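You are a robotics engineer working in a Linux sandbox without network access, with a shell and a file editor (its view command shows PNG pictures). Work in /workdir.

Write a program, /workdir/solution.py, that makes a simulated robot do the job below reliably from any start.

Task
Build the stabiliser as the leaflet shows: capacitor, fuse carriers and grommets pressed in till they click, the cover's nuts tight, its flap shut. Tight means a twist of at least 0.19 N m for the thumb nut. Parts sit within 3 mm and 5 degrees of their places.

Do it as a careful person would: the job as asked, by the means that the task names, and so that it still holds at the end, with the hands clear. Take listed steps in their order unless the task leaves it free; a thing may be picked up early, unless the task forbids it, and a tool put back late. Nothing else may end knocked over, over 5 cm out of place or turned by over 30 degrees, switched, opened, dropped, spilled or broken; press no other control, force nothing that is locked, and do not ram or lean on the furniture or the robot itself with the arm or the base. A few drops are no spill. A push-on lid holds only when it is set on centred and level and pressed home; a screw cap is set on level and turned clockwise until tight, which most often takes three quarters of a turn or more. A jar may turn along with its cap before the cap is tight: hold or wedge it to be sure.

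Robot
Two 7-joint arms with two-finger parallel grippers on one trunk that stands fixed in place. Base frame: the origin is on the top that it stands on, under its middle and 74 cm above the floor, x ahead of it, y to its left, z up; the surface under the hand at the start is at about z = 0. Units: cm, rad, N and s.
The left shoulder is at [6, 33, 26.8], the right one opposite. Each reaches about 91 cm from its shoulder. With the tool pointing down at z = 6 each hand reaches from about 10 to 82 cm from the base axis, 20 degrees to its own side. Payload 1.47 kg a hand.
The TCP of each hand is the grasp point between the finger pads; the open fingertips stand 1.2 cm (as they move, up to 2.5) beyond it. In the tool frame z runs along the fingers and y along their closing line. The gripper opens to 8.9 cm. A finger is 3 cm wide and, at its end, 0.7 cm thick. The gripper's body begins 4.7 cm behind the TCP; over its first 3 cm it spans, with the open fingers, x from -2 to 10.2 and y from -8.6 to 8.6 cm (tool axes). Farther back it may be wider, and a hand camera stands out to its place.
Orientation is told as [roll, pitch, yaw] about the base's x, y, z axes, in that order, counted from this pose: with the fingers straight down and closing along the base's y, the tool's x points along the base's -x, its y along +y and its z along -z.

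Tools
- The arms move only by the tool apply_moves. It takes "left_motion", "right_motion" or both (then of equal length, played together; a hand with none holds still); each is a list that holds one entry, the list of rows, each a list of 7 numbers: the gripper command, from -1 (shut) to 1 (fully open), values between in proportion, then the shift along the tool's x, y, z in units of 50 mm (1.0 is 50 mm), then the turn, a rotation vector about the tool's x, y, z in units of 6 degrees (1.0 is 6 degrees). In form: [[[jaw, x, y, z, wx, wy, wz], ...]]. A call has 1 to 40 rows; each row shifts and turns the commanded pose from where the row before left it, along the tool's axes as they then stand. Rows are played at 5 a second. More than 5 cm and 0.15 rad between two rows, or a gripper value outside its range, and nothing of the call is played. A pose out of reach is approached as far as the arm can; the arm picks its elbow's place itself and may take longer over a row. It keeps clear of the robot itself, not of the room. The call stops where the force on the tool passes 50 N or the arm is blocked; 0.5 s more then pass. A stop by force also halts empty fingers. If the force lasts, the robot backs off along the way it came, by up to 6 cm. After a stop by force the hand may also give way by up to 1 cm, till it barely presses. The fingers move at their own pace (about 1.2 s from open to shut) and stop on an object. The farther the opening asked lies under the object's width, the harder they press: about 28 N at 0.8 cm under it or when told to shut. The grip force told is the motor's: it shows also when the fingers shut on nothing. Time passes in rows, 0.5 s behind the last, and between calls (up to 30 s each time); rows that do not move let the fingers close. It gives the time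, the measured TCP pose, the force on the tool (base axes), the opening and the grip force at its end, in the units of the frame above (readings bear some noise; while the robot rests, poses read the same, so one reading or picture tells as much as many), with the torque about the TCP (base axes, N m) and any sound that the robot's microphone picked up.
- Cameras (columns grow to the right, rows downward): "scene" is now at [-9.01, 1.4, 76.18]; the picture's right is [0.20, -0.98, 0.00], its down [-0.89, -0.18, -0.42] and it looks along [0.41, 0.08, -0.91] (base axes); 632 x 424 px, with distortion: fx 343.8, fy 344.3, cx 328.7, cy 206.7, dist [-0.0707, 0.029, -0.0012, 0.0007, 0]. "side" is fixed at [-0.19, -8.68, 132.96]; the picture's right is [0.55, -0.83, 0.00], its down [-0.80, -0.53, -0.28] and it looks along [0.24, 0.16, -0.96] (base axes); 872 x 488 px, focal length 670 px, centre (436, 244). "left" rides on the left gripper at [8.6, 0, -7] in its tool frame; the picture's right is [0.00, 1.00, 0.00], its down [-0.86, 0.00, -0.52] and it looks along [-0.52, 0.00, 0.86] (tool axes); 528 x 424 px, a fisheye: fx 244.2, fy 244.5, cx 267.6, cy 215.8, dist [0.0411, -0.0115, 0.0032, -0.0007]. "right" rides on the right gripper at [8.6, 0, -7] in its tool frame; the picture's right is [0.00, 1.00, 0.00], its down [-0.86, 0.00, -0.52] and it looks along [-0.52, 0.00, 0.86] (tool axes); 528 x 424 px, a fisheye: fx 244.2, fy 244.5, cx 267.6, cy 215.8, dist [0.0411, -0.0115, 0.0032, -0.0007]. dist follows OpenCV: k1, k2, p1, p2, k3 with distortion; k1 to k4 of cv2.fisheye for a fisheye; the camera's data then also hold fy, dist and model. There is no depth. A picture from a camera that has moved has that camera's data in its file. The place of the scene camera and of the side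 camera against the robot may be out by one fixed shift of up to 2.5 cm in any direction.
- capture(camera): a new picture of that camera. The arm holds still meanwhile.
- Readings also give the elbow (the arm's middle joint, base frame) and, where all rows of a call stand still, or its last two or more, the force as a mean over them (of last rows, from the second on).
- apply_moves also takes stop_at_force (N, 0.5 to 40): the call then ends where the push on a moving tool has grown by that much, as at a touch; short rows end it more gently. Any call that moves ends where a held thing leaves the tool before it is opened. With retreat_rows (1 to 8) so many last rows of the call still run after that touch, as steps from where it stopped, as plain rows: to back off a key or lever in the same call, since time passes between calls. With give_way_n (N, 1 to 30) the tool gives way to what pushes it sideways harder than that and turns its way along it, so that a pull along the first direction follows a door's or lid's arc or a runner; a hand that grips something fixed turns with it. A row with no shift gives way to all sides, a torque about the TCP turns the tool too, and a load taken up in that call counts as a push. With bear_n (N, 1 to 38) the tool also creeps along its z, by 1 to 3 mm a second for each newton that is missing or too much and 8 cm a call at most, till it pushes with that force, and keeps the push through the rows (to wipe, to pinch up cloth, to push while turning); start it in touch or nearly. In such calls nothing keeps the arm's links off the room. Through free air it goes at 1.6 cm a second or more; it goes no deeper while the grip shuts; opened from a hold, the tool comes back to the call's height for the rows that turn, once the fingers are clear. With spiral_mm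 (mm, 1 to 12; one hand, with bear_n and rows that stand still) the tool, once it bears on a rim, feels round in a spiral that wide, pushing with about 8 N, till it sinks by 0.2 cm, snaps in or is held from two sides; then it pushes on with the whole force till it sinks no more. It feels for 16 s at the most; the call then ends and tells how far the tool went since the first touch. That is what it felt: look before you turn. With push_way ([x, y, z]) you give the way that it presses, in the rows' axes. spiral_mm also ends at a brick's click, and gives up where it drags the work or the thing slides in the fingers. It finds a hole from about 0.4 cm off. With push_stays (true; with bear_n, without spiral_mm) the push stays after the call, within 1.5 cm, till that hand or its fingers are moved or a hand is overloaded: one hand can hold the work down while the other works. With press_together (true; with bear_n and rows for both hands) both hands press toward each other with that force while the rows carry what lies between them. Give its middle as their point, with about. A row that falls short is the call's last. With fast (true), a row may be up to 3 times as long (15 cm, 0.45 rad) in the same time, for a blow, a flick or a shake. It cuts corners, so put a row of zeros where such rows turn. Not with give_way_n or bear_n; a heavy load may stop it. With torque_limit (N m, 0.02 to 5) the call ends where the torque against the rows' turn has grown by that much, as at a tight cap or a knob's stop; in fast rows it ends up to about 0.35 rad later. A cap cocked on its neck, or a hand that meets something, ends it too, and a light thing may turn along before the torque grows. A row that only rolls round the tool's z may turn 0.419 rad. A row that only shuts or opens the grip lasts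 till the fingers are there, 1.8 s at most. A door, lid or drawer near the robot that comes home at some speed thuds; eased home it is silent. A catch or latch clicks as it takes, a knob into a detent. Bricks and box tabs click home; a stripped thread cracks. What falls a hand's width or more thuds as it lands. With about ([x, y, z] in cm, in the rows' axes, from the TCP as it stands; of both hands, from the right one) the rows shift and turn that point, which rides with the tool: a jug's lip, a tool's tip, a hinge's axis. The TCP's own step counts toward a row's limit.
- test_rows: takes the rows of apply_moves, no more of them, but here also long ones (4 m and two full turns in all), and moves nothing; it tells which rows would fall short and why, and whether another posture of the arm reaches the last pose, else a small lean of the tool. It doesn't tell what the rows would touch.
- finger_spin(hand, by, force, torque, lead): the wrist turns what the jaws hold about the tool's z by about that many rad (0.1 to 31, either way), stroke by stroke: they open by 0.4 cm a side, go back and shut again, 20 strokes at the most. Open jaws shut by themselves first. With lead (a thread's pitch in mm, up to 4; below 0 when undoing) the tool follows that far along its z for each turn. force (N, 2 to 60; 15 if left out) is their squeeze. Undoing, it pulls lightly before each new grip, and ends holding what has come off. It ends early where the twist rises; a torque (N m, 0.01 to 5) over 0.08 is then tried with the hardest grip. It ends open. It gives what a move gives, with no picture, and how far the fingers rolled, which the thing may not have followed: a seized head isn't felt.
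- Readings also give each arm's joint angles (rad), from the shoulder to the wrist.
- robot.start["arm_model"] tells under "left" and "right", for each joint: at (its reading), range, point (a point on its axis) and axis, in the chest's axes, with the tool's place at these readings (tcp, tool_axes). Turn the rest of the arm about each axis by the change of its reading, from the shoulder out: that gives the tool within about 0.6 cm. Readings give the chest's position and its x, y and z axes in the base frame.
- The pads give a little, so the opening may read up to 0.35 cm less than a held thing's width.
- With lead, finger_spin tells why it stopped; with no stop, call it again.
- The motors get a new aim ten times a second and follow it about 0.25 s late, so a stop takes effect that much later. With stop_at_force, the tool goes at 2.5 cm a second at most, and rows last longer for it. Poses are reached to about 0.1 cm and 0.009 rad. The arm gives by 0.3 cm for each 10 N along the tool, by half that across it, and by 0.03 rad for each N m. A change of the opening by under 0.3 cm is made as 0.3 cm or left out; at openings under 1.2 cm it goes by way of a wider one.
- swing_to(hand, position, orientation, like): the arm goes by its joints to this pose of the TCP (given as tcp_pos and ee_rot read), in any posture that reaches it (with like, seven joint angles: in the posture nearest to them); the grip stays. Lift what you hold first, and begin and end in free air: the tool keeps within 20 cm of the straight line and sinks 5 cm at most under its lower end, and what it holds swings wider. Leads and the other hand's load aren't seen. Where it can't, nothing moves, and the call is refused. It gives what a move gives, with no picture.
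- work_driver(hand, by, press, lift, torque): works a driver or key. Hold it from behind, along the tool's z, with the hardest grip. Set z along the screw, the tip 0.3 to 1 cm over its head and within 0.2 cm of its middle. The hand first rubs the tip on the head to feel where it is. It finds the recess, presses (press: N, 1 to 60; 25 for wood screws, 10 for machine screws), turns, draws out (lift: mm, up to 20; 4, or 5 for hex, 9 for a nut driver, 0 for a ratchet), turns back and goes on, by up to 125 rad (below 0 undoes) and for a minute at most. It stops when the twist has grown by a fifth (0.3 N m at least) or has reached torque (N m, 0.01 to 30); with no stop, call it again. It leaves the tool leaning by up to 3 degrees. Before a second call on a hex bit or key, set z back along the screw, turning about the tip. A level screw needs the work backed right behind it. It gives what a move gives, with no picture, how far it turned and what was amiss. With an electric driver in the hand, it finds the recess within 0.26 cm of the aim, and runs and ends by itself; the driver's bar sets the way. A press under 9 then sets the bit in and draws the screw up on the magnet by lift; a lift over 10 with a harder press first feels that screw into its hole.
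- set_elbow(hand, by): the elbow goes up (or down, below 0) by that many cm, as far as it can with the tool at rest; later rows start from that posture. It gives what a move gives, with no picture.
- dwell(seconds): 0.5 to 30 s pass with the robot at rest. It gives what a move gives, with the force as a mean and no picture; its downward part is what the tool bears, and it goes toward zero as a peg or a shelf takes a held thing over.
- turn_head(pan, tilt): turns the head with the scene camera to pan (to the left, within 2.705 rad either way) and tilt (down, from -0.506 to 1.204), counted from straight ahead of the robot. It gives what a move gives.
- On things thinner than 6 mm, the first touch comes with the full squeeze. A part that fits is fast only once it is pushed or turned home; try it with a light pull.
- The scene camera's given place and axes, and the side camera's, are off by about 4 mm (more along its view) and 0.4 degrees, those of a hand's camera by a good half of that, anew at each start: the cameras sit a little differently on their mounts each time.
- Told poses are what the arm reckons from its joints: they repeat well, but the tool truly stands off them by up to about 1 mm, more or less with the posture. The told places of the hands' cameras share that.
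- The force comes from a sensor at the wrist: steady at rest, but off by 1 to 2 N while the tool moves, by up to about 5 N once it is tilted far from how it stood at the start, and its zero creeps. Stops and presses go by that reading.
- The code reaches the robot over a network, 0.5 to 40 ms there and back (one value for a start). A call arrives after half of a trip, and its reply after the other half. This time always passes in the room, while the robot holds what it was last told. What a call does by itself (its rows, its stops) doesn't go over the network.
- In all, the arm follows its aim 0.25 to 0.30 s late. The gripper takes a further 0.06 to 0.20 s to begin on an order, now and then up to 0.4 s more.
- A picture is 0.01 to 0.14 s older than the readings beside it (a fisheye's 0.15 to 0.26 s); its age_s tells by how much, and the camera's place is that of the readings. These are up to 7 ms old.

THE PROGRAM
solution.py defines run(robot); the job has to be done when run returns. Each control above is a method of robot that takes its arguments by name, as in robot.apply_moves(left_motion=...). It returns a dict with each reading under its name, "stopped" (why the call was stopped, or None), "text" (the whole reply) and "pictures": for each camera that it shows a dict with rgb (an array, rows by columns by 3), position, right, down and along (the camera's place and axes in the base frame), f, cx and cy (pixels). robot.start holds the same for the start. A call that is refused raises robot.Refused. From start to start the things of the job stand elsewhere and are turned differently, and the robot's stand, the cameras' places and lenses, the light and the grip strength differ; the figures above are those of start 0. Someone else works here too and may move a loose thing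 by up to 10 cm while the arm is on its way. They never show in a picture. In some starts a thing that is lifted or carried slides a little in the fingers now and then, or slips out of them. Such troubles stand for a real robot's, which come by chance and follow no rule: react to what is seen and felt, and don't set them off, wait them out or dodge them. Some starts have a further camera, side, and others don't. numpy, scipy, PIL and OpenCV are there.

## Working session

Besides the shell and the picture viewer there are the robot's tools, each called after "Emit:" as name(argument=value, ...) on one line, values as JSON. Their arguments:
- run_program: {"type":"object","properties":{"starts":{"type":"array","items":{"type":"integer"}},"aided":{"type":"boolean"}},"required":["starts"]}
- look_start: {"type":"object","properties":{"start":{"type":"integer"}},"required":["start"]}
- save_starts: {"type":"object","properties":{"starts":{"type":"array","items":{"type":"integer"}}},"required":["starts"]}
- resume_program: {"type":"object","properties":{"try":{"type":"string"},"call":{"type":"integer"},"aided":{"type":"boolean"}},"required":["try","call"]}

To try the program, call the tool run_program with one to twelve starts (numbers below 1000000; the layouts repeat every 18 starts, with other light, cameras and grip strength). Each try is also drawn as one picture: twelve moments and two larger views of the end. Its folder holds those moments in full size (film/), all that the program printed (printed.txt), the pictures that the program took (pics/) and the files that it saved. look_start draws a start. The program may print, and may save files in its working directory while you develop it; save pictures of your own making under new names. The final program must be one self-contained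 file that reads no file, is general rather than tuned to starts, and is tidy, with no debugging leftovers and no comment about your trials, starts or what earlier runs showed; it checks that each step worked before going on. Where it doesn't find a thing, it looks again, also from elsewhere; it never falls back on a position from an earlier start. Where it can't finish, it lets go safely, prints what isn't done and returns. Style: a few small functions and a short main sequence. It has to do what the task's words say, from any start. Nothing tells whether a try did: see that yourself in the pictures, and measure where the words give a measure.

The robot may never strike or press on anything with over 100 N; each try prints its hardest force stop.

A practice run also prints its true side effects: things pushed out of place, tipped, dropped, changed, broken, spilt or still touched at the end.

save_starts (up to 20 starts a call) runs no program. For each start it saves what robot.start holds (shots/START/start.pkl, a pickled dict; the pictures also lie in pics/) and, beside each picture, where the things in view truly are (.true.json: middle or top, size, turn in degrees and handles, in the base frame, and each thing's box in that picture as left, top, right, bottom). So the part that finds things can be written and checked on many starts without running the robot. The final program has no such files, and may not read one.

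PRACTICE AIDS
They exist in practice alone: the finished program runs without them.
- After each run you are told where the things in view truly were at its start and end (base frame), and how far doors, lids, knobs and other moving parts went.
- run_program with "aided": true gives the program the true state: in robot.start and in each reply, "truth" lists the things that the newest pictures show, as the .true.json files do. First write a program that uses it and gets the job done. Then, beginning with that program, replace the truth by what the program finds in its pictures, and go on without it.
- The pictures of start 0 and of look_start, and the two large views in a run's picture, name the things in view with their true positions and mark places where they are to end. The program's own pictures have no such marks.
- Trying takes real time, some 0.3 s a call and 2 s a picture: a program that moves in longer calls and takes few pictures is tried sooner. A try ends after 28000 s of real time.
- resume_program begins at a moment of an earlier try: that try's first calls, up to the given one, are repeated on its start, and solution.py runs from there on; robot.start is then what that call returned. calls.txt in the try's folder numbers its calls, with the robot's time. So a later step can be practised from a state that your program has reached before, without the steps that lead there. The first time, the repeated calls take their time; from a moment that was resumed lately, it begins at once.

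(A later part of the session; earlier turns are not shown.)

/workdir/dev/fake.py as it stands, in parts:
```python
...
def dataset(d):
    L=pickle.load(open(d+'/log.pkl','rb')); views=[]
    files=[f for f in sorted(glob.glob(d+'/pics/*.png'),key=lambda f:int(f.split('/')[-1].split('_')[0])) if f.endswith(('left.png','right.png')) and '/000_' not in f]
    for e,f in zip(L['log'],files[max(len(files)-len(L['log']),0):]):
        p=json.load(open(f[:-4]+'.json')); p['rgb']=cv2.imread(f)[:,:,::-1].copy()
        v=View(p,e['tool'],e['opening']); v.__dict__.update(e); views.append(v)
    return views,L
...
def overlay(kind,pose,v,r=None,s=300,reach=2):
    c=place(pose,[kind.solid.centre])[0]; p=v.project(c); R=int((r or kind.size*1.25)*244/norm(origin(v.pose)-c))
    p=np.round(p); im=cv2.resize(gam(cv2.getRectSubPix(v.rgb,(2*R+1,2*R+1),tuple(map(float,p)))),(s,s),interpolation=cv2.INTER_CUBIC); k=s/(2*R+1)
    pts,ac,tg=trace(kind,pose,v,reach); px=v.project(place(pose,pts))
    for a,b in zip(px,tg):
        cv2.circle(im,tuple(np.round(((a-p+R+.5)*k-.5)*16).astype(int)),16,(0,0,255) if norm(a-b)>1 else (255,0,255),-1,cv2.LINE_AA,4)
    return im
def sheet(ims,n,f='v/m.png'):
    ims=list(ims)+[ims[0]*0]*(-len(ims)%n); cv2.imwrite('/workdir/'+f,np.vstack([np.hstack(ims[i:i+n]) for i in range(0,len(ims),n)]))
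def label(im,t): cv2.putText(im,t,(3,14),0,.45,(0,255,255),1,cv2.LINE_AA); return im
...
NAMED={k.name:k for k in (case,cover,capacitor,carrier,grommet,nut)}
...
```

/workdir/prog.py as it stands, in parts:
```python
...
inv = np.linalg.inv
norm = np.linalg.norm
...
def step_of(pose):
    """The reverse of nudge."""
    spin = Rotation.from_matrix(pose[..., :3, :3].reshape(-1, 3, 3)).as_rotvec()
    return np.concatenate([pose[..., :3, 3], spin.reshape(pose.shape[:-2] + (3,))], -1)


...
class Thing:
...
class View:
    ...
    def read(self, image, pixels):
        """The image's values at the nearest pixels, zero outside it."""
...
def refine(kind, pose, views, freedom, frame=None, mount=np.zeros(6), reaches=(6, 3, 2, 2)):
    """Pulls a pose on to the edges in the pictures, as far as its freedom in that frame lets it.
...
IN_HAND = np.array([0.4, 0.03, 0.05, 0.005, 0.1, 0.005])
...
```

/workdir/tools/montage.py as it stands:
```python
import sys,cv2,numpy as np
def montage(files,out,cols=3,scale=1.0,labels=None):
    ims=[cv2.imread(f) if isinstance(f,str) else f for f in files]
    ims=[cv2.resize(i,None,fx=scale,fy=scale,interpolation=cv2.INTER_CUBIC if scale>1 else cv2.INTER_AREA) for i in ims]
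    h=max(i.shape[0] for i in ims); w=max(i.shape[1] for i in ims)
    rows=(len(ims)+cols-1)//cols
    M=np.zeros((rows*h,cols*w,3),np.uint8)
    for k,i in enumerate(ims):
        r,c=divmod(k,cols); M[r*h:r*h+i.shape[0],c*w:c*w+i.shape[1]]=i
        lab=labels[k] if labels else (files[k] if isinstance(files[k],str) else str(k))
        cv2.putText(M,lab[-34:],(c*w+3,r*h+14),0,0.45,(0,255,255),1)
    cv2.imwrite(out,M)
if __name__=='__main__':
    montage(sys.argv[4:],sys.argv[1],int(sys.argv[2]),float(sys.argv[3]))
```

```bash
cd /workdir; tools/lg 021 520
```

```text
#### 021_start0
place_case  call 4
press_in capacitor call 109;o 3+ 0.11,-0.00:0.33
press_in fuse carrier call 144;!the part slipped out of the fingers<take;o 1+ 0.00,0.00:0.67
press_in fuse carrier call 240;!NoWay no arm can get there<first_of x2;!the fuse carrier has moved<pick;!NoWay no arm can get there<first_of x4;o 1+ 0.00,0.00:0.63
press_in grommet call 561;o 9- 0.11,0.09:2.90;o 45- -0.44,0.09:3.01;!the grommet does not go in<offer;o 9- 0.11,0.09:2.89;o 45- -0.44,0.09:3.26;!the grommet does not go in<offer;o 9- 0.11,0.09:2.87;o 45- -0.44,0.09:3.25;!the grommet does not go in<offer;o 9- 0.11,0.09:2.90;o 45- -0.44,0.09:3.35;!the grommet does not go in<offer;o 9- 0.11,0.09:2.83;o 45- -0.44,0.09:3.41;!the grommet does not go in<offer;!the part slipped out of the fingers<take;o 9- 0.11,0.09:2.91;o 45- -0.44,0.09:3.57;!the grommet does not go in<of
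press_in grommet call 2070;o 2+ -0.11,0.00:0.85
put_on_cover  call 2099;o 45- -0.44,0.09:2.00;!the cover does not go in<offer;!NoWay no arm can get there<first_of x14;Stopped at the cover: no arm can get there. Not done: cover, thumb nut 1, thumb nut 2, flap.;!NoWay no arm can get there<first_of x2;== END call 2257;

#### 021_start10
place_case  call 4
press_in capacitor call 105;o 3+ 0.11,-0.00:0.37
press_in fuse carrier call 140;o 2+ -0.11,0.00:0.69
press_in fuse carrier call 192;!the fingers missed the fuse carrier<pick;o 8+ 0.11,-0.09:0.68
press_in grommet call 292;!the part slipped out of the fingers<take;o 9- 0.11,0.09:2.93;o 2+ -0.11,-0.00:1.08
press_in grommet call 401;!NoWay no arm can get there<first_of;!no grommet is to be seen<find;!NoWay no arm can get there<first_of;!the fingers missed the grommet<pick x2;!NoWay no arm can get there<first_of x3;Stopped at the grommet 2: no arm can get there. Not done: grommet 2, cover, thumb nut 1, thumb nut 2, flap.;== END call 719;

#### 021_start13
place_case  call 4
press_in capacitor call 58;o 2+ -0.11,-0.00:0.15
press_in fuse carrier call 89;o 1+ 0.00,0.00:0.62
push_home fuse carrier call 118
press_in fuse carrier call 127;o 1+ 0.00,0.00:0.56
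press_in grommet call 175;o 9- 0.11,0.09:2.23;o 45- -0.44,0.09:3.12;!the grommet does not go in<offer;o 2+ -0.11,-0.00:0.75
press_in grommet call 453;o 1+ 0.00,0.00:0.53
put_on_cover  call 478;o 1+ 0.00,0.00:0.03
tighten_nut  call 504;o 3+ 0.11,-0.00:0.56
tighten_nut  call 565;o 2+ -0.11,-0.00:0.56
shut_flap  call 596;== END call 608;

#### 021_start2
place_case  call 4
press_in capacitor call 57;o 2+ -0.11,-0.00:0.22
press_in fuse carrier call 85;REF it found no way there; no;o 2+ -0.11,-0.00:0.52
press_in fuse carrier call 117;o 6+ -0.11,-0.09:0.57
push_home fuse carrier call 167
press_in grommet call 175;o 9- 0.11,0.09:2.87;o 2+ -0.11,-0.00:0.78
press_in grommet call 236;o 8+ 0.11,-0.09:0.51
put_on_cover  call 285;o 1+ 0.00,0.00:-0.01
tighten_nut  call 308;o 1+ 0.00,0.00:0.58
tighten_nut  call 366;o 5+ -0.00,0.09:0.64
shut_flap  call 406;== END call 418;

#### 021_start3
place_case  call 4
press_in capacitor call 60;!the part slipped out of the fingers<take;!no capacitor is to be seen<find x3;!nw x4;!no capacitor is to be seen<find;!NoWay the arm met something<travel;!no capacitor is to be seen<find;!nw x9;!NoWay no arm can get there<first_of;!nw x8;!NoWay no arm can get there<first_of;!nw x8;!NoWay no arm can get there<first_of;!nw x6;!no capacitor is to be seen<find;Stopped at the capacitor: no capacitor is to be seen. Not done: capacitor, fuse carrier 1, fuse carrier 2, grommet 1, grommet 2, cover

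#### 021_start5
place_case  call 4;!nw x6
press_in capacitor call 107;o 9- 0.11,0.09:1.53;o 45- -0.44,0.09:1.64;!the capacitor does not go in<offer;o 9- 0.11,0.09:1.51;o 45- -0.44,0.09:1.66;!the capacitor does not go in<offer;o 9- 0.11,0.09:1.47;o 45- -0.44,0.09:1.65;!the capacitor does not go in<offer;o 1+ 0.00,0.00:0.31
press_in fuse carrier call 852;o 1+ 0.00,0.00:0.59
press_in fuse carrier call 878;!the fingers missed the fuse carrier<pick;o 1+ 0.00,0.00:0.62
press_in grommet call 978;!NoWay no arm can get there<first_of;o 1+ 0.00,0.00:0.72
press_in grommet call 1042;o 1+ 0.00,0.00:0.55
put_on_cover  call 1072;o 1+ 0.00,0.00:0.04
tighten_nut  call 1095;o 7+ -0.11,0.09:0.59
tighten_nut  call 1176;o 2+ -0.11,0.00:0.55
shut_flap  call 1228;== END call 1239;

#### 021_start6
place_case  call 4
press_in capacitor call 106;o 1+ 0.00,0.00:0.33
press_in fuse carrier call 130;o 1+ 0.00,0.00:0.58
press_in fuse carrier call 178;o 2+ -0.11,-0.00:0.59
press_in grommet call 212;o 9- 0.11,0.09:2.93;o 2+ -0.11,0.00:0.77
press_in grommet call 283;o 9- 0.11,0.09:2.11;o 45- -0.44,0.09:3.23;!the grommet does not go in<offer;!NoWay no arm can get there<first_of;o 5+ 0.00,0.09:0.59
put_on_cover  call 606;o 1+ 0.00,0.00:0.15
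tighten_nut  call 634;o 5+ -0.00,0.09:0.55
tighten_nut  call 728;o 2+ -0.11,0.00:0.62
shut_flap  call 785;== END call 796;

#### 021_start9
place_case  call 4
press_in capacitor call 57;o 1+ 0.00,0.00:0.41
press_in fuse carrier call 81;o 1+ 0.00,0.00:0.61
press_in fuse carrier call 127;!NoWay no arm can get there<first_of x8;Stopped at the fuse carrier 2: no arm can get there. Not done: fuse carrier 2, grommet 1, grommet 2, cover, thumb nut 1, thumb nut 2, flap.;== END call 409;
```

```bash
cd /workdir && sed -n '/STEP press_in capacitor/,/STEP press_in fuse/p' runs/021_start5/log.txt | grep -E "refine|choose|OFFER|TROUBLE" | cut -c1-215 | head -32;  grep PROBE runs/021_start5/log.txt | head -12 | cut -c1-160
```

```text
  refine [0.0s] capacitor c=[ 36.43 -13.33   2.25] yaw=11.4 up=[ 0. -0.  1.] share=0.66 moved=[-0.02 -0.04  0.  ] [-0.  -0.   8.8] truth [36.4, -13.3, 2.3] yaw -68.0 tilt 0
  choose [0.8s] 1.2 right w2.76 lean0 cam0.0 ; 1.2 right w2.76 lean0 cam0.0 ; 1.9 right w2.76 lean20 cam-0.3 ; 2.0 left w2.76 lean20 cam-0.3 
  refine [0.0s] capacitor c=[ 36.4  -13.34   2.25] yaw=18.8 up=[-0. -0.  1.] share=0.66 moved=[-0.03 -0.01  0.  ] [-0.   0.   7.4] truth [36.4, -13.3, 2.3] yaw -68.0 tilt 0
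  refine [0.0s] capacitor c=[16.49  8.98 12.03] yaw=68.3 up=[-0.02 -0.01  1.  ] share=0.71 moved=[-0.04  0.04 -0.02] [-0.1 -1.5  0. ] truth [16.5, 9.1, 12.0] yaw -19.0 tilt 0
  refine [0.0s] case c=[22.03  7.08  4.1 ] yaw=128.2 up=[0. 0. 1.] share=0.83 moved=[ 0.05 -0.11 -0.  ] [ 0.  0. -0.] truth [22.0, 7.2, 4.1] yaw 128.0 tilt 0
  OFFER 9- 0.11,0.09:1.53
  refine [0.0s] capacitor c=[16.42  9.05 12.05] yaw=68.5 up=[-0.02 -0.01  1.  ] share=0.71 moved=[ 0.01  0.02 -0.01] [0.  0.1 0. ] truth [16.4, 9.2, 12.0] yaw -18.0 tilt 0
  refine [0.0s] case c=[22.02  7.08  4.1 ] yaw=128.2 up=[0. 0. 1.] share=0.83 moved=[-0.01 -0.   -0.  ] [0. 0. 0.] truth [22.0, 7.2, 4.1] yaw 128.0 tilt 0
  OFFER 45- -0.44,0.09:1.64
  TROUBLE Trouble the capacitor does not go in < ['offer', 'press_in', 'attempt']
  refine [0.0s] capacitor c=[ 40.95 -12.07   9.23] yaw=45.1 up=[-0.01 -0.    1.  ] share=0.55 moved=[-0.06 -0.02  0.04] [-0.  -0.3 -0. ] truth [41.0, -11.9, 9.3] yaw -42.0 tilt 1
  refine [0.1s] case c=[21.98  7.15  4.1 ] yaw=128.3 up=[0. 0. 1.] share=0.79 moved=[-0.09  0.03 -0.  ] [0.  0.  1.2] truth [22.0, 7.2, 4.1] yaw 128.0 tilt 0
  refine [0.0s] capacitor c=[ 41.05 -11.76   2.25] yaw=3.1 up=[-0. -0.  1.] share=0.63 moved=[-0.08 -0.04  0.  ] [-0.   0.   3.1] truth [41.1, -11.7, 2.3] yaw -42.0 tilt 0
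  choose [0.7s] 1.2 right w2.76 lean0 cam0.0 ; 1.2 right w2.76 lean0 cam0.0 ; 1.8 right w2.76 lean20 cam-0.3 ; 2.0 left w2.76 lean20 cam-0.3 
  refine [0.0s] capacitor c=[ 41.05 -11.74   2.25] yaw=3.0 up=[-0. -0.  1.] share=0.68 moved=[0.   0.02 0.  ] [-0.   0.  -0.1] truth [41.1, -11.7, 2.3] yaw -42.0 tilt 0
  refine [0.0s] capacitor c=[16.44  9.11 12.08] yaw=127.9 up=[-0.02  0.01  1.  ] share=0.65 moved=[ 0.02  0.03 -0.03] [-0.1 -1.5  0. ] truth [16.4, 9.3, 12.1] yaw 83.0 tilt 0
  refine [0.0s] case c=[22.03  7.08  4.1 ] yaw=128.2 up=[0. 0. 1.] share=0.83 moved=[ 0.05 -0.07 -0.  ] [ 0.  0. -0.] truth [22.0, 7.2, 4.1] yaw 128.0 tilt 0
  OFFER 9- 0.11,0.09:1.51
  refine [0.0s] capacitor c=[16.41  9.15 12.08] yaw=128.3 up=[-0.01  0.01  1.  ] share=0.65 moved=[ 0.03  0.02 -0.03] [-0.  0. -0.] truth [16.4, 9.3, 12.0] yaw 83.0 tilt 0
  refine [0.0s] case c=[22.03  7.08  4.1 ] yaw=128.2 up=[0. 0. 1.] share=0.82 moved=[-0.  0. -0.] [ 0.  0. -0.] truth [22.0, 7.2, 4.1] yaw 128.0 tilt 0
  OFFER 45- -0.44,0.09:1.66
  TROUBLE Trouble the capacitor does not go in < ['offer', 'press_in', 'attempt']
  refine [0.0s] capacitor c=[ 36.94 -11.94   9.29] yaw=135.1 up=[-0.01  0.01  1.  ] share=0.61 moved=[ 0.05 -0.   -0.05] [ 0.1 -0.9 -0. ] truth [36.9, -11.9, 9.2] yaw 90.0 tilt 1
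  refine [0.1s] case c=[21.97  7.15  4.1 ] yaw=128.2 up=[0. 0. 1.] share=0.79 moved=[-0.17 -0.02 -0.  ] [-0.  0.  1.] truth [22.0, 7.2, 4.1] yaw 128.0 tilt 0
  refine [0.0s] capacitor c=[ 37.03 -12.     2.25] yaw=0.1 up=[ 0. -0.  1.] share=0.73 moved=[-0.06 -0.04  0.  ] [-0.  -0.  -2.4] truth [37.0, -12.0, 2.3] yaw 90.0 tilt 0
  choose [0.9s] 1.2 right w2.76 lean0 cam0.0 ; 1.2 right w2.76 lean0 cam0.0 ; 1.9 right w2.76 lean20 cam-0.3 ; 2.0 left w2.76 lean20 cam-0.3 
  refine [0.0s] capacitor c=[ 37.   -12.01   2.25] yaw=-1.2 up=[ 0. -0.  1.] share=0.75 moved=[-0.03 -0.01  0.  ] [-0.  -0.  -1.2] truth [37.0, -12.0, 2.3] yaw 90.0 tilt 0
  refine [0.0s] capacitor c=[16.42  9.07 12.04] yaw=98.0 up=[-0.03  0.    1.  ] share=0.68 moved=[0.04 0.03 0.01] [-0.1 -2.  -0. ] truth [16.4, 9.2, 12.0] yaw -171.0 tilt 0
  refine [0.0s] case c=[22.01  7.1   4.1 ] yaw=128.2 up=[0. 0. 1.] share=0.82 moved=[ 0.05 -0.05 -0.  ] [ 0.  0. -0.] truth [22.0, 7.2, 4.1] yaw 128.0 tilt 0
  OFFER 9- 0.11,0.09:1.47
  refine [0.0s] capacitor c=[16.41  9.09 12.01] yaw=98.2 up=[-0.02  0.    1.  ] share=0.65 moved=[-0.04  0.02  0.  ] [-0.   0.2 -0. ] truth [16.4, 9.2, 12.0] yaw -171.0 tilt 0
  refine [0.0s] case c=[22.02  7.08  4.1 ] yaw=128.2 up=[0. 0. 1.] share=0.83 moved=[ 0.01 -0.02 -0.  ] [0. 0. 0.] truth [22.0, 7.2, 4.1] yaw 128.0 tilt 0
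  PROBE feel 5N want [0. 0.] from [0.06 0.04] end [0.07 0.03] short 1.48 tilt [-0.1 -0.2 -0.1] F [ 0.2 -0.1  0.9] gf 28.1 stop 
  PROBE feel 5N want [-0.11 -0.  ] from [-0.06 -0.04] end [-0.07  0.01] short 1.49 tilt [-0.1 -0.3 -0. ] F [-0.2  0.   0.7] gf 27.4 stop 
  PROBE feel 5N want [0.11 0.  ] from [0.08 0.01] end [ 0.08 -0.01] short 1.42 tilt [ 0.1  0.4 -0. ] F [ 0.  -0.1  0.4] gf 27.6 stop 
  PROBE feel 5N want [-0.   -0.09] from [ 0.03 -0.07] end [ 0.06 -0.08] short 1.50 tilt [-0.1 -0.2 -0.1] F [-0.1 -0.2  1. ] gf 28.1 stop 
  PROBE feel 5N want [0.   0.09] from [-0.01  0.06] end [0.01 0.06] short 1.47 tilt [ 0.   0.1 -0.1] F [ 0.1 -0.3  0.5] gf 27.5 stop 
  PROBE feel 5N want [-0.11 -0.09] from [-0.15 -0.13] end [-0.11 -0.12] short 1.49 tilt [-0.1 -0.   0.3] F [0.2 0.2 0.6] gf 27.9 stop 
  PROBE feel 5N want [-0.11  0.09] from [-0.11  0.07] end [-0.05  0.04] short 1.50 tilt [-0.1 -0.  -0.2] F [ 0.  -0.5  0.8] gf 27.7 stop 
  PROBE feel 5N want [ 0.11 -0.09] from [ 0.11 -0.09] end [ 0.11 -0.05] short 1.41 tilt [-0.1 -0.   0.3] F [ 0.3 -0.1  0.7] gf 27.8 stop 
  PROBE feel 5N want [0.11 0.09] from [0.16 0.1 ] end [0.18 0.08] short 1.53 tilt [-0.1 -0.1 -0.3] F [-0.2 -0.5  0.2] gf 28.0 stop 
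  PROBE feel 5N want [0. 0.] from [-0.01 -0.07] end [ 0.04 -0.05] short 1.51 tilt [-0.1  0.  -0.3] F [-0.2 -0.2  0.8] gf 27.8 stop 
  PROBE feel 5N want [-0.11 -0.  ] from [-0.1  -0.01] end [-0.06 -0.01] short 1.53 tilt [0.3 0.2 0.2] F [ 0.1 -0.3  0.6] gf 27.9 stop 
  PROBE feel 5N want [0.11 0.  ] from [ 0.09 -0.  ] end [0.1  0.02] short 1.49 tilt [-0.2 -0.1 -0.3] F [0.  0.  0.7] gf 28.4 stop 
```

```bash
cd /workdir && sed -n '/STEP press_in grommet call 175/,/STEP press_in grommet call 453/p' runs/021_start13/log.txt | grep -E "refine|choose|OFFER|TROUBLE" | cut -c1-215 | head -32;  sed -n '/STEP press_in grommet call 175/,/STEP press_in grommet call 453/p' runs/021_start13/log.txt | grep PROBE | head -24 | cut -c1-160
```

```text
  refine [0.0s] grommet c=[30.25 37.78  1.2 ] yaw=-169.2 up=[-1.  0. -0.] share=0.65 moved=[0.01 0.04 0.  ] [-0.   0.  -2.5] truth [30.3, 37.7, 1.2] yaw 75.0 tilt 0
  refine [0.0s] grommet c=[30.25 37.79  1.2 ] yaw=75.0 up=[-0.  0.  1.] share=0.81 moved=[-0.03  0.02  0.  ] [ 0.   0.  -0.7] truth [30.3, 37.7, 1.2] yaw 75.0 tilt 0
  refine [0.0s] grommet c=[30.25 37.8   1.2 ] yaw=-105.1 up=[-0.  0. -1.] share=0.64 moved=[-0.03 -0.02  0.  ] [ 0.   0.  -0.9] truth [30.3, 37.7, 1.2] yaw 75.0 tilt 0
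  choose [0.6s] 1.4 left w1.27 lean20 cam-0.3 ; 1.9 right w1.27 lean20 cam0.3 ; 2.2 left w1.27 lean0 cam0.0 ; 2.2 left w1.27 lean0 cam0.0 
  refine [0.0s] grommet c=[30.25 37.8   1.2 ] yaw=74.9 up=[-0.  0.  1.] share=0.83 moved=[0.   0.01 0.  ] [-0.  0. -0.] truth [30.3, 37.7, 1.2] yaw 75.0 tilt 0
  refine [0.0s] grommet c=[23.23 11.11 13.65] yaw=-77.2 up=[ 0.21 -0.    0.98] share=0.57 moved=[-0.56  0.01 -0.06] [ 0.  11.6  0. ] truth [23.2, 11.1, 13.5] yaw -77.0 tilt 1
  refine [0.0s] case c=[19.24  6.71  4.1 ] yaw=102.9 up=[-0. -0.  1.] share=0.87 moved=[0.01 0.01 0.  ] [-0.   0.  -0.1] truth [19.2, 6.7, 4.1] yaw 103.0 tilt 0
  OFFER 9- 0.11,0.09:2.23
  refine [0.0s] grommet c=[23.28 11.01 13.63] yaw=-77.3 up=[ 0.22 -0.    0.98] share=0.64 moved=[-0.02  0.03 -0.03] [-0.1  0.4  0. ] truth [23.3, 11.0, 13.5] yaw -77.0 tilt 1
  refine [0.0s] case c=[19.24  6.7   4.1 ] yaw=102.9 up=[-0. -0.  1.] share=0.85 moved=[-0.   -0.01  0.  ] [-0.  0.  0.] truth [19.2, 6.7, 4.1] yaw 103.0 tilt 0
  OFFER 45- -0.44,0.09:3.12
  TROUBLE Trouble the grommet does not go in < ['offer', 'press_in', 'attempt']
  refine [0.0s] grommet c=[29.   19.85  8.16] yaw=-90.3 up=[-0.09  0.    1.  ] share=0.62 moved=[ 0.35 -0.   -0.01] [ 0.1 -5.4  0. ] truth [29.1, 20.0, 8.1] yaw -90.0 tilt 12
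  refine [0.1s] case c=[19.24  6.72  4.1 ] yaw=103.0 up=[0. 0. 1.] share=0.72 moved=[ 0.1   0.06 -0.  ] [ 0.  0. -0.] truth [19.2, 6.7, 4.1] yaw 103.0 tilt 0
  refine [0.0s] grommet c=[29.11 20.24  1.2 ] yaw=89.7 up=[-0.  0.  1.] share=0.92 moved=[-0.01 -0.03 -0.  ] [-0.   0.  -2.9] truth [29.1, 20.3, 1.2] yaw -90.0 tilt 0
  refine [0.0s] grommet c=[29.12 20.24  1.2 ] yaw=89.7 up=[ 0. -0. -1.] share=0.78 moved=[ 0.02 -0.01 -0.  ] [0.  0.  1.3] truth [29.1, 20.3, 1.2] yaw -90.0 tilt 0
  refine [0.0s] grommet c=[29.12 20.24  1.2 ] yaw=-165.3 up=[-1.  0. -0.] share=0.74 moved=[ 0.02 -0.01 -0.  ] [-0.   0.  -1.5] truth [29.1, 20.3, 1.2] yaw -90.0 tilt 0
  choose [0.7s] 0.1 right w1.27 lean0 cam0.0 ; 0.1 right w1.27 lean0 cam0.0 ; 0.8 right w1.27 lean20 cam-0.3 ; 1.5 left w1.27 lean20 cam-0.3 
  refine [0.0s] grommet c=[29.11 20.23  1.2 ] yaw=89.9 up=[-0.  0.  1.] share=0.89 moved=[-0. -0.  0.] [-0.   0.   0.2] truth [29.1, 20.3, 1.2] yaw -90.0 tilt 0
  refine [0.0s] grommet c=[24.18  7.24 13.5 ] yaw=103.0 up=[-0.05 -0.    1.  ] share=0.42 moved=[ 0.03 -0.02 -0.  ] [-0.  -2.9 -0. ] truth [24.1, 7.4, 13.6] yaw -77.0 tilt 0
  refine [0.0s] case c=[19.26  6.61  4.1 ] yaw=102.8 up=[0. 0. 1.] share=0.82 moved=[ 0.02 -0.1   0.  ] [ 0.   0.  -0.2] truth [19.2, 6.7, 4.1] yaw 103.0 tilt 0
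  OFFER 2+ -0.11,-0.00:0.75
  PROBE feel 5N want [0. 0.] from [0.02 0.02] end [0.05 0.01] short 2.23 tilt [-0.  -0.1  0.5] F [ 0.3 -1.5  0.1] gf 27.8 stop 
  PROBE feel 5N want [-0.11 -0.  ] from [-0.11 -0.06] end [ 0.01 -0.02] short 2.97 tilt [-0.3  0.2  0. ] F [ 0.3 -1.7  0.5] gf 27.6 stop 
  PROBE feel 5N want [0.11 0.  ] from [ 0.06 -0.05] end [0.06 0.  ] short 2.31 tilt [ 0.3 -0.1  0.3] F [ 0.1 -0.9  0.2] gf 28.0 stop 
  PROBE feel 5N want [-0.   -0.09] from [ 0.   -0.09] end [ 0.03 -0.02] short 3.36 tilt [-0.  -0.1 -0.1] F [-0.8 -1.2  0.3] gf 27.3 stop 
  PROBE feel 5N want [0.   0.09] from [0.   0.09] end [0.04 0.1 ] short 2.25 tilt [ 0.  -0.  -0.2] F [ 1.1 -1.1 -0.1] gf 28.0 stop 
  PROBE feel 5N want [-0.11 -0.09] from [-0.14 -0.1 ] end [-0.17 -0.05] short 3.09 tilt [-0.3 -0.2  0.1] F [-0.9 -0.1  0.8] gf 27.7 stop 
  PROBE feel 5N want [-0.11  0.09] from [-0.08  0.05] end [-0.05  0.06] short 3.00 tilt [-0.2 -0.2  0.1] F [-0.1 -0.9  1.2] gf 27.8 stop 
  PROBE feel 5N want [ 0.11 -0.09] from [ 0.13 -0.03] end [0.09 0.  ] short 2.37 tilt [ 0.3 -0.5  0.3] F [-0.4 -1.2  0.6] gf 28.1 stop 
  PROBE feel 5N want [0.11 0.09] from [0.11 0.07] end [0.05 0.06] short 2.23 tilt [-0.   0.4 -0.1] F [ 0.7 -0.9 -0.1] gf 27.3 stop 
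  PROBE feel 5N want [0. 0.] from [-0.03  0.03] end [0.09 0.03] short 2.35 tilt [ 0.3 -0.2  0. ] F [ 0.4 -0.3  0.7] gf 27.6 stop 
  PROBE feel 5N want [-0.11  0.  ] from [-0.08 -0.01] end [-0.18  0.02] short 3.10 tilt [0.  0.  0.2] F [-0.7 -0.8  0.4] gf 27.7 stop 
  PROBE feel 5N want [ 0.11 -0.  ] from [0.11 0.01] end [0.09 0.02] short 2.39 tilt [-0.1  0.   0.2] F [-0.5 -0.6  0.6] gf 28.2 stop 
  PROBE feel 5N want [ 0.   -0.09] from [-0.04 -0.14] end [0.01 0.03] short 3.36 tilt [-0.1  0.2  0.3] F [-1.3 -1.  -0.5] gf 27.5 stop 
  PROBE feel 5N want [-0.    0.09] from [-0.    0.11] end [0.08 0.09] short 2.33 tilt [ 0.2 -0.1  0. ] F [ 0.  -0.5  0.8] gf 28.1 stop 
  PROBE feel 5N want [-0.11 -0.09] from [-0.13 -0.09] end [-0.15 -0.09] short 3.13 tilt [-0.7 -0.4 -0.1] F [-0.6 -0.2  1.2] gf 27.4 stop 
  PROBE feel 5N want [-0.11  0.09] from [-0.12  0.05] end [-0.06  0.03] short 3.03 tilt [-0.1 -0.1  0.1] F [-0.2 -0.7  1.4] gf 27.9 stop 
  PROBE feel 5N want [ 0.11 -0.09] from [ 0.07 -0.09] end [0.14 0.03] short 2.67 tilt [-0.3 -0.1 -0.1] F [-0.6 -1.1  0.2] gf 27.8 stop 
  PROBE feel 5N want [0.11 0.09] from [0.01 0.08] end [0.05 0.06] short 2.35 tilt [0.3 0.3 0.1] F [ 0.  -0.1  0.9] gf 27.7 stop 
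  PROBE feel 5N want [-0.22  0.  ] from [-0.25 -0.04] end [-0.27  0.03] short 3.11 tilt [0.1 0.2 0.2] F [ 0.4 -0.7  1.3] gf 27.3 stop 
  PROBE feel 5N want [ 0.22 -0.  ] from [ 0.14 -0.  ] end [0.16 0.02] short 2.74 tilt [-0.1  0.2 -0.2] F [-0.2  0.2  0. ] gf 27.7 stop 
  PROBE feel 5N want [-0.22 -0.09] from [-0.2  -0.13] end [-0.17 -0.04] short 3.15 tilt [-0.2  0.  -0.2] F [-0.5 -0.6  0.3] gf 27.4 stop 
  PROBE feel 5N want [-0.22  0.09] from [-0.16  0.08] end [-0.18  0.07] short 3.06 tilt [ 0.3 -0.3 -0.4] F [-0.2 -0.8  1.3] gf 28.2 stop 
  PROBE feel 5N want [ 0.22 -0.09] from [ 0.18 -0.1 ] end [ 0.23 -0.02] short 3.45 tilt [0.2 0.  0.3] F [-1.  -0.9  0.4] gf 28.1 stop 
  PROBE feel 5N want [0.22 0.09] from [0.23 0.1 ] end [0.21 0.07] short 3.01 tilt [-0.1  0.1 -0.1] F [-0.5  0.2  0.3] gf 27.6 stop 
```

```bash
cd /workdir && grep -n -i -E "spiral|bear" runs/00[5-9]*/printed.txt runs/010*/printed.txt | cut -c1-520 | head; grep -n -A3 -B3 -i "spiral" runs/006_start7/printed.txt | cut -c1-260 | head -30
```

```text
runs/006_start7/printed.txt:13:go left [31.14 -6.51  6.2 ] {'bear_n': 28} t=29.8 p=[31.1, -6.8, 5.07] rot=[-0.002, -0.002, -1.794] F=[-7.8, 6.0, 24.3] T=[0.2, 0.25, -0.03] w=2.76 gf=27.8 stopped=None ['heard: snap']
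runs/006_start7/printed.txt:26:go left [26.17  0.13  6.62] {'bear_n': 25, 'spiral_mm': 3} t=60.8 p=[25.95, 0.28, 6.47] rot=[0.009, -0.004, -1.789] F=[0.2, -0.5, 0.2] T=[0.03, 0.03, -0.03] w=1.27 gf=27.8 stopped=stopped in row 11 (left hand): it sank and bears again, or is held from two sides; the com ['the left tool went since the first touch: [-0.22, 0.17, -0.11]', 'heard: snap']
runs/006_start7/printed.txt:39:go left [25.13 -4.39  9.06] {'bear_n': 25, 'spiral_mm': 3} t=96.2 p=[25.46, -4.06, 9.08] rot=[-0.004, 0.0, -1.791] F=[-3.6, 1.5, 6.3] T=[0.04, 0.04, -0.01] w=0.0 gf=22.7 stopped=None ['the left tool went since the first touch: [0.32, 0.35, 0.0]']
23-go left [26.13  0.11 10.2 ] {} t=48.3 p=[26.13, 0.15, 10.2] rot=[0.001, -0.002, -1.782] F=[-0.3, 0.1, -0.4] T=[-0.01, -0.03, 0.0] w=1.27 gf=28.1 stopped=None []
24-go left [26.13  0.11  5.  ] {'stop_at_force': 3} t=52.9 p=[26.17, 0.13, 6.62] rot=[0.001, -0.002, -1.782] F=[-0.1, 0.3, 0.5] T=[0.0, 0.01, 0.01] w=1.27 gf=27.9 stopped=stopped in row 20 (left hand): the force on the tool changed by as much as was asked; the
25-   TRUE [([26.1, 0.1, 4.6], -102.0, 0, [3.4, 5.8], None), ([17.0, 21.6, 1.2], -102.0, 0, [0.0, 2.4], None)]
26:go left [26.17  0.13  6.62] {'bear_n': 25, 'spiral_mm': 3} t=60.8 p=[25.95, 0.28, 6.47] rot=[0.009, -0.004, -1.789] F=[0.2, -0.5, 0.2] T=[0.03, 0.03, -0.03] w=1.27 gf=27.8 stopped=stopped in row 11 (left hand): it sank and bears again, or is held from two s
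27-   TRUE [([25.9, 0.2, 4.5], -102.0, 0, [3.3, 5.7], None), ([17.0, 21.6, 1.2], -102.0, 0, [0.0, 2.4], None)]
28-go left [25.95  0.28  6.47] {} t=62.5 p=[25.95, 0.28, 6.47] rot=[0.009, -0.004, -1.789] F=[0.0, 0.1, 0.0] T=[-0.01, 0.01, 0.0] w=2.48 gf=0.1 stopped=None []
29-go left [25.95  0.28 16.47] {} t=63.9 p=[25.93, 0.27, 16.55] rot=[0.012, -0.009, -1.789] F=[-0.3, -0.6, -0.1] T=[0.07, -0.04, 0.02] w=2.48 gf=0.1 stopped=None []
--
36-go left [25.14 -4.4  10.2 ] {} t=77.0 p=[25.15, -4.37, 10.22] rot=[0.0, -0.002, -1.784] F=[-0.2, -0.2, -0.2] T=[0.04, 0.0, 0.0] w=0.0 gf=22.8 stopped=None []
37-go left [25.14 -4.4   5.  ] {'stop_at_force': 3} t=79.1 p=[25.13, -4.39, 9.06] rot=[0.0, -0.002, -1.784] F=[-0.4, 0.6, 0.8] T=[-0.02, -0.01, 0.0] w=0.0 gf=22.4 stopped=stopped in row 8 (left hand): the force on the tool changed by as much as was asked; the 
38-   TRUE [([25.9, 0.2, 4.5], -102.0, 0, [3.3, 5.7], None), ([9.7, 23.0, 1.2], -112.0, 0, [0.0, 2.4], None)]
39:go left [25.13 -4.39  9.06] {'bear_n': 25, 'spiral_mm': 3} t=96.2 p=[25.46, -4.06, 9.08] rot=[-0.004, 0.0, -1.791] F=[-3.6, 1.5, 6.3] T=[0.04, 0.04, -0.01] w=0.0 gf=22.7 stopped=None ['the left tool went since the first touch: [0.32, 0.35, 0.0]']
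40-   TRUE [([25.9, 0.2, 4.5], -102.0, 0, [3.3, 5.7], None), ([9.7, 23.0, 1.2], -112.0, 0, [0.0, 2.4], None)]
41-go left [25.46 -4.06  9.08] {} t=98.4 p=[25.45, -4.03, 9.08] rot=[-0.005, 0.0, -1.791] F=[-0.4, -0.1, -0.4] T=[0.03, -0.04, -0.01] w=2.48 gf=0.1 stopped=None []
42-go left [25.46 -4.06 19.08] {} t=99.8 p=[25.56, -4.04, 18.84] rot=[-0.005, -0.002, -1.791] F=[-0.2, 0.1, -0.4] T=[0.0, -0.02, -0.01] w=2.48 gf=0.0 stopped=None []
```

```bash
cd /workdir && for k in capacitor "fuse carrier" grommet; do echo "== $k"; for d in runs/021*; do awk -v k="press_in $k" '/^== STEP/{on=index($0,k)>0} on&&/PROBE press_down/{printf "%s:%s%s ", $3, $(NF-0)=="" ? "" : gensub(/.*short ([-0-9.]+).*/,"\\1",1), (/snap/?"S\n":"")} /^== STEP push_home/{print "PUSH"}' $d/log.txt 2>/dev/null || true; done; done | head -0; python - <<'E'
import re,glob
for k in('capacitor','fuse carrier','grommet'):
    print('==',k)
    for d in sorted(glob.glob('/workdir/runs/021*')):
        for blk in open(d+'/log.txt').read().split('== STEP ')[1:]:
            if k not in blk.split('\n')[0]: continue
            r=re.findall(r'PROBE press_down (\d+)N.*end (\[.*?\]) short (\S+).*gf (\S+) (stop)? ?(.*)',blk)
            if r: print(d[-2:],blk[:9],' '.join(f"{a}:{s}{'' if st else 'ns'}{'S' if h.strip() else ''}" for a,e,s,g,st,h in r),'gf',r[0][3],r[0][1],r[-1][1])
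E
```

```text
== capacitor
t0 press_in  12:0.31 15:0.29 18:0.29 21:0.16S gf 27.8 [0.21 0.  ] [ 0.23 -0.01]
10 press_in  12:0.35 15:0.35 18:0.35 21:0.20S gf 27.7 [0.24 0.04] [ 0.24 -0.01]
13 press_in  12:0.15 15:0.14 18:0.01S gf 28.1 [-0.04 -0.01] [-0.09  0.  ]
t2 press_in  12:0.17 15:0.03S gf 28.6 [-0.01  0.03] [0.02 0.01]
t5 press_in  12:0.22 15:0.06S gf 27.6 [0.03 0.  ] [ 0.1  -0.03]
t6 press_in  12:0.31 15:0.17S gf 27.8 [ 0.1  -0.02] [ 0.11 -0.02]
t9 press_in  12:0.24 15:0.09S gf 27.7 [ 0.01 -0.04] [-0.06 -0.02]
== fuse carrier
t0 press_in  12:0.53 15:0.16S gf 27.6 [-0.12  0.04] [-0.13  0.06]
t0 press_in  12:0.24 15:0.24 18:-0.16S gf 27.2 [-0.11  0.08] [-0.08  0.11]
10 press_in  12:0.05S gf 27.7 [-0.08 -0.08] [-0.08 -0.08]
10 press_in  12:0.12S gf 26.7 [ 0.17 -0.04] [ 0.17 -0.04]
13 press_in  12:0.62 15:0.61 18:0.63 21:0.61 24:0.58 27:0.57 gf 27.1 [-0.03  0.03] [-0.04 -0.01]
13 push_home 12:2.52 17:2.01S gf 0.3 [-1.87 -0.16] [-1.86 -0.16]
13 press_in  12:0.42 15:0.20 18:0.02S gf 27.0 [-0.01 -0.04] [-0.05 -0.04]
t2 press_in  12:0.47 15:0.39 18:0.07S gf 27.5 [-0.04 -0.08] [-0.02 -0.04]
t2 press_in  12:0.24 15:0.22 18:0.23 21:0.23 24:0.22 27:0.18 gf 27.8 [-0.29 -0.08] [-0.28 -0.11]
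t2 push_home 12:2.39 17:1.96S gf 0.0 [ 1.64 -0.06] [ 1.55 -0.03]
t5 press_in  12:0.52 15:0.24S gf 26.7 [0.07 0.02] [0.01 0.07]
t5 press_in  12:0.50 15:0.26 18:0.05S gf 27.4 [0.03 0.02] [0.01 0.04]
t6 press_in  12:-0.03S gf 27.4 [-0.03 -0.12] [-0.03 -0.12]
t6 press_in  12:0.53 15:0.29 18:0.05S gf 27.5 [-0.18 -0.07] [-0.13 -0.09]
t9 press_in  12:0.07S gf 26.9 [-0.02  0.01] [-0.02  0.01]
== grommet
t0 press_in  12:0.08 15:0.07 18:-0.03S gf 27.5 [-0.02  0.02] [-0.04  0.  ]
t0 press_in  12:0.04 15:0.04 18:-0.11S gf 27.5 [-0.12  0.05] [-0.17  0.05]
10 press_in  12:0.40 15:0.40 18:0.23S gf 27.9 [0.05 0.02] [0.02 0.02]
13 press_in  12:0.08 15:0.08 18:0.08 21:-0.10S gf 27.4 [-0.03  0.01] [-0.04 -0.  ]
13 press_in  12:0.18 15:0.18 18:0.03S gf 27.3 [-0.02  0.01] [-0.08 -0.03]
t2 press_in  12:-0.01 15:-0.02 18:-0.02 21:-0.16S gf 27.9 [-0.16  0.04] [-0.21  0.01]
t2 press_in  12:0.22 15:0.22 18:0.10S gf 28.2 [ 0.02 -0.04] [ 0.   -0.04]
t5 press_in  12:0.24 15:0.24 18:0.09S gf 27.6 [-0.11 -0.02] [-0.09 -0.01]
t5 press_in  12:0.24 15:0.23 18:0.07S gf 27.6 [-0.06 -0.05] [-0.05 -0.02]
t6 press_in  12:0.13 15:0.13 18:0.12 21:0.12 24:-0.03S gf 28.3 [-0.05 -0.01] [-0.08 -0.04]
t6 press_in  12:0.03 15:0.03 18:0.03 21:-0.07S gf 27.9 [0.02 0.03] [-0.03  0.12]
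```

```bash
cd /workdir && cat > /tmp/hold.py <<'E'
from fake import *
import sys
name=sys.argv[1]; rows=[]; ims=[]
for d in sorted(glob.glob('/workdir/runs/021*')):
    views,L=dataset(d); prev=None
    for v in views:
        if v.caller!='check_hold' or v.held[0]!=name: continue
        kind=NAMED[name]; P0=v.tool@v.held[1]
        ts=[t for t in v.truth if name.split()[-1] in t['name']]
        if not ts: continue
        c0=Thing(kind,P0).centre; t=min(ts,key=lambda t:norm(t['centre']-c0))
        fresh=any(np.allclose(inv(v.held[1]),g,atol=1e-6) for w,h in kind.holds for g in kind.turns@h)
        p,sh,_=refine(kind,P0,[v],IN_HAND,v.tool,reaches=(9,6,3,2)); dd=step_of(inv(v.tool)@p@inv(P0)@v.tool)
        if fresh:
            print(d[-7:],v.n,f"lean {np.degrees(np.arccos(-v.tool[2,2])):.0f} true-prior(tool)",(t['centre']-c0)@v.tool[:3,:3],'tilt',t['tilt'],'| fit',(Thing(kind,p).centre-c0)@v.tool[:3,:3],f"rot {np.degrees(dd[4]):.1f} share {sh:.2f}")
            ims.append(label(overlay(kind,p,v,kind.size*1.5,260),f"{d[-2:]} {v.n} t{t['tilt']} r{np.degrees(dd[4]):.0f}"))
sheet(ims[:20],5)
E
tools/py /tmp/hold.py grommet
```

```text
_start0 577 lean 0 true-prior(tool) [ 0.04  0.06 -0.01] tilt 0 | fit [ 0.01 -0.   -0.03] rot -12.1 share 0.39
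_start0 831 lean 0 true-prior(tool) [-0.04  0.05  0.01] tilt 1 | fit [-0.08  0.03 -0.02] rot -10.8 share 0.41
_start0 1076 lean 0 true-prior(tool) [-0.    0.06 -0.13] tilt 1 | fit [-0.08  0.04 -0.08] rot -15.7 share 0.42
_start0 1322 lean 0 true-prior(tool) [ 0.09  0.02 -0.09] tilt 0 | fit [-0.01  0.04 -0.01] rot -8.3 share 0.53
_start0 1563 lean 0 true-prior(tool) [-0.01  0.01 -0.03] tilt 1 | fit [-0.03  0.01 -0.02] rot -12.5 share 0.43
_start0 1805 lean 0 true-prior(tool) [ 0.05 -0.   -0.03] tilt 1 | fit [ 0.08  0.02 -0.04] rot -11.3 share 0.43
_start0 2055 lean 45 true-prior(tool) [-0.13  0.01 -0.05] tilt 1 | fit [-0.14  0.01  0.04] rot -1.0 share 0.48
_start0 2086 lean 0 true-prior(tool) [-0.03  0.06 -0.1 ] tilt 0 | fit [-0.24  0.01  0.01] rot -4.1 share 0.47
start10 357 lean 0 true-prior(tool) [ 0.02 -0.05  0.01] tilt 0 | fit [-0.11  0.01  0.02] rot -3.6 share 0.37
start13 191 lean 20 true-prior(tool) [-0.06  0.04  0.04] tilt 1 | fit [-0.12  0.   -0.09] rot 11.3 share 0.61
start13 437 lean 0 true-prior(tool) [ 0.1  -0.06 -0.11] tilt 0 | fit [-0.08 -0.02 -0.01] rot -3.0 share 0.39
start13 469 lean 0 true-prior(tool) [ 0.17 -0.01  0.02] tilt 0 | fit [-0.01 -0.01 -0.04] rot -4.5 share 0.43
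_start2 191 lean 0 true-prior(tool) [-0.01  0.03 -0.17] tilt 1 | fit [-0.22 -0.02  0.  ] rot 1.3 share 0.40
_start2 255 lean 0 true-prior(tool) [ 0.04 -0.06  0.02] tilt 0 | fit [-0.01  0.04 -0.01] rot -5.8 share 0.22
_start5 1032 lean 0 true-prior(tool) [-0.04 -0.07  0.05] tilt 1 | fit [-0.2   0.02 -0.  ] rot 0.7 share 0.44
_start5 1061 lean 20 true-prior(tool) [ 0.06  0.02 -0.08] tilt 1 | fit [-0.11  0.04  0.  ] rot 2.4 share 0.42
_start6 228 lean 0 true-prior(tool) [ 0.01 -0.06 -0.06] tilt 1 | fit [-0.23  0.04 -0.  ] rot -1.2 share 0.57
_start6 304 lean 20 true-prior(tool) [ 0.1  -0.06 -0.04] tilt 0 | fit [ 0.16  0.07 -0.02] rot 10.7 share 0.57
_start6 583 lean 33 true-prior(tool) [-0.    0.09 -0.03] tilt 1 | fit [-0.08  0.06  0.  ] rot 0.1 share 0.44
```

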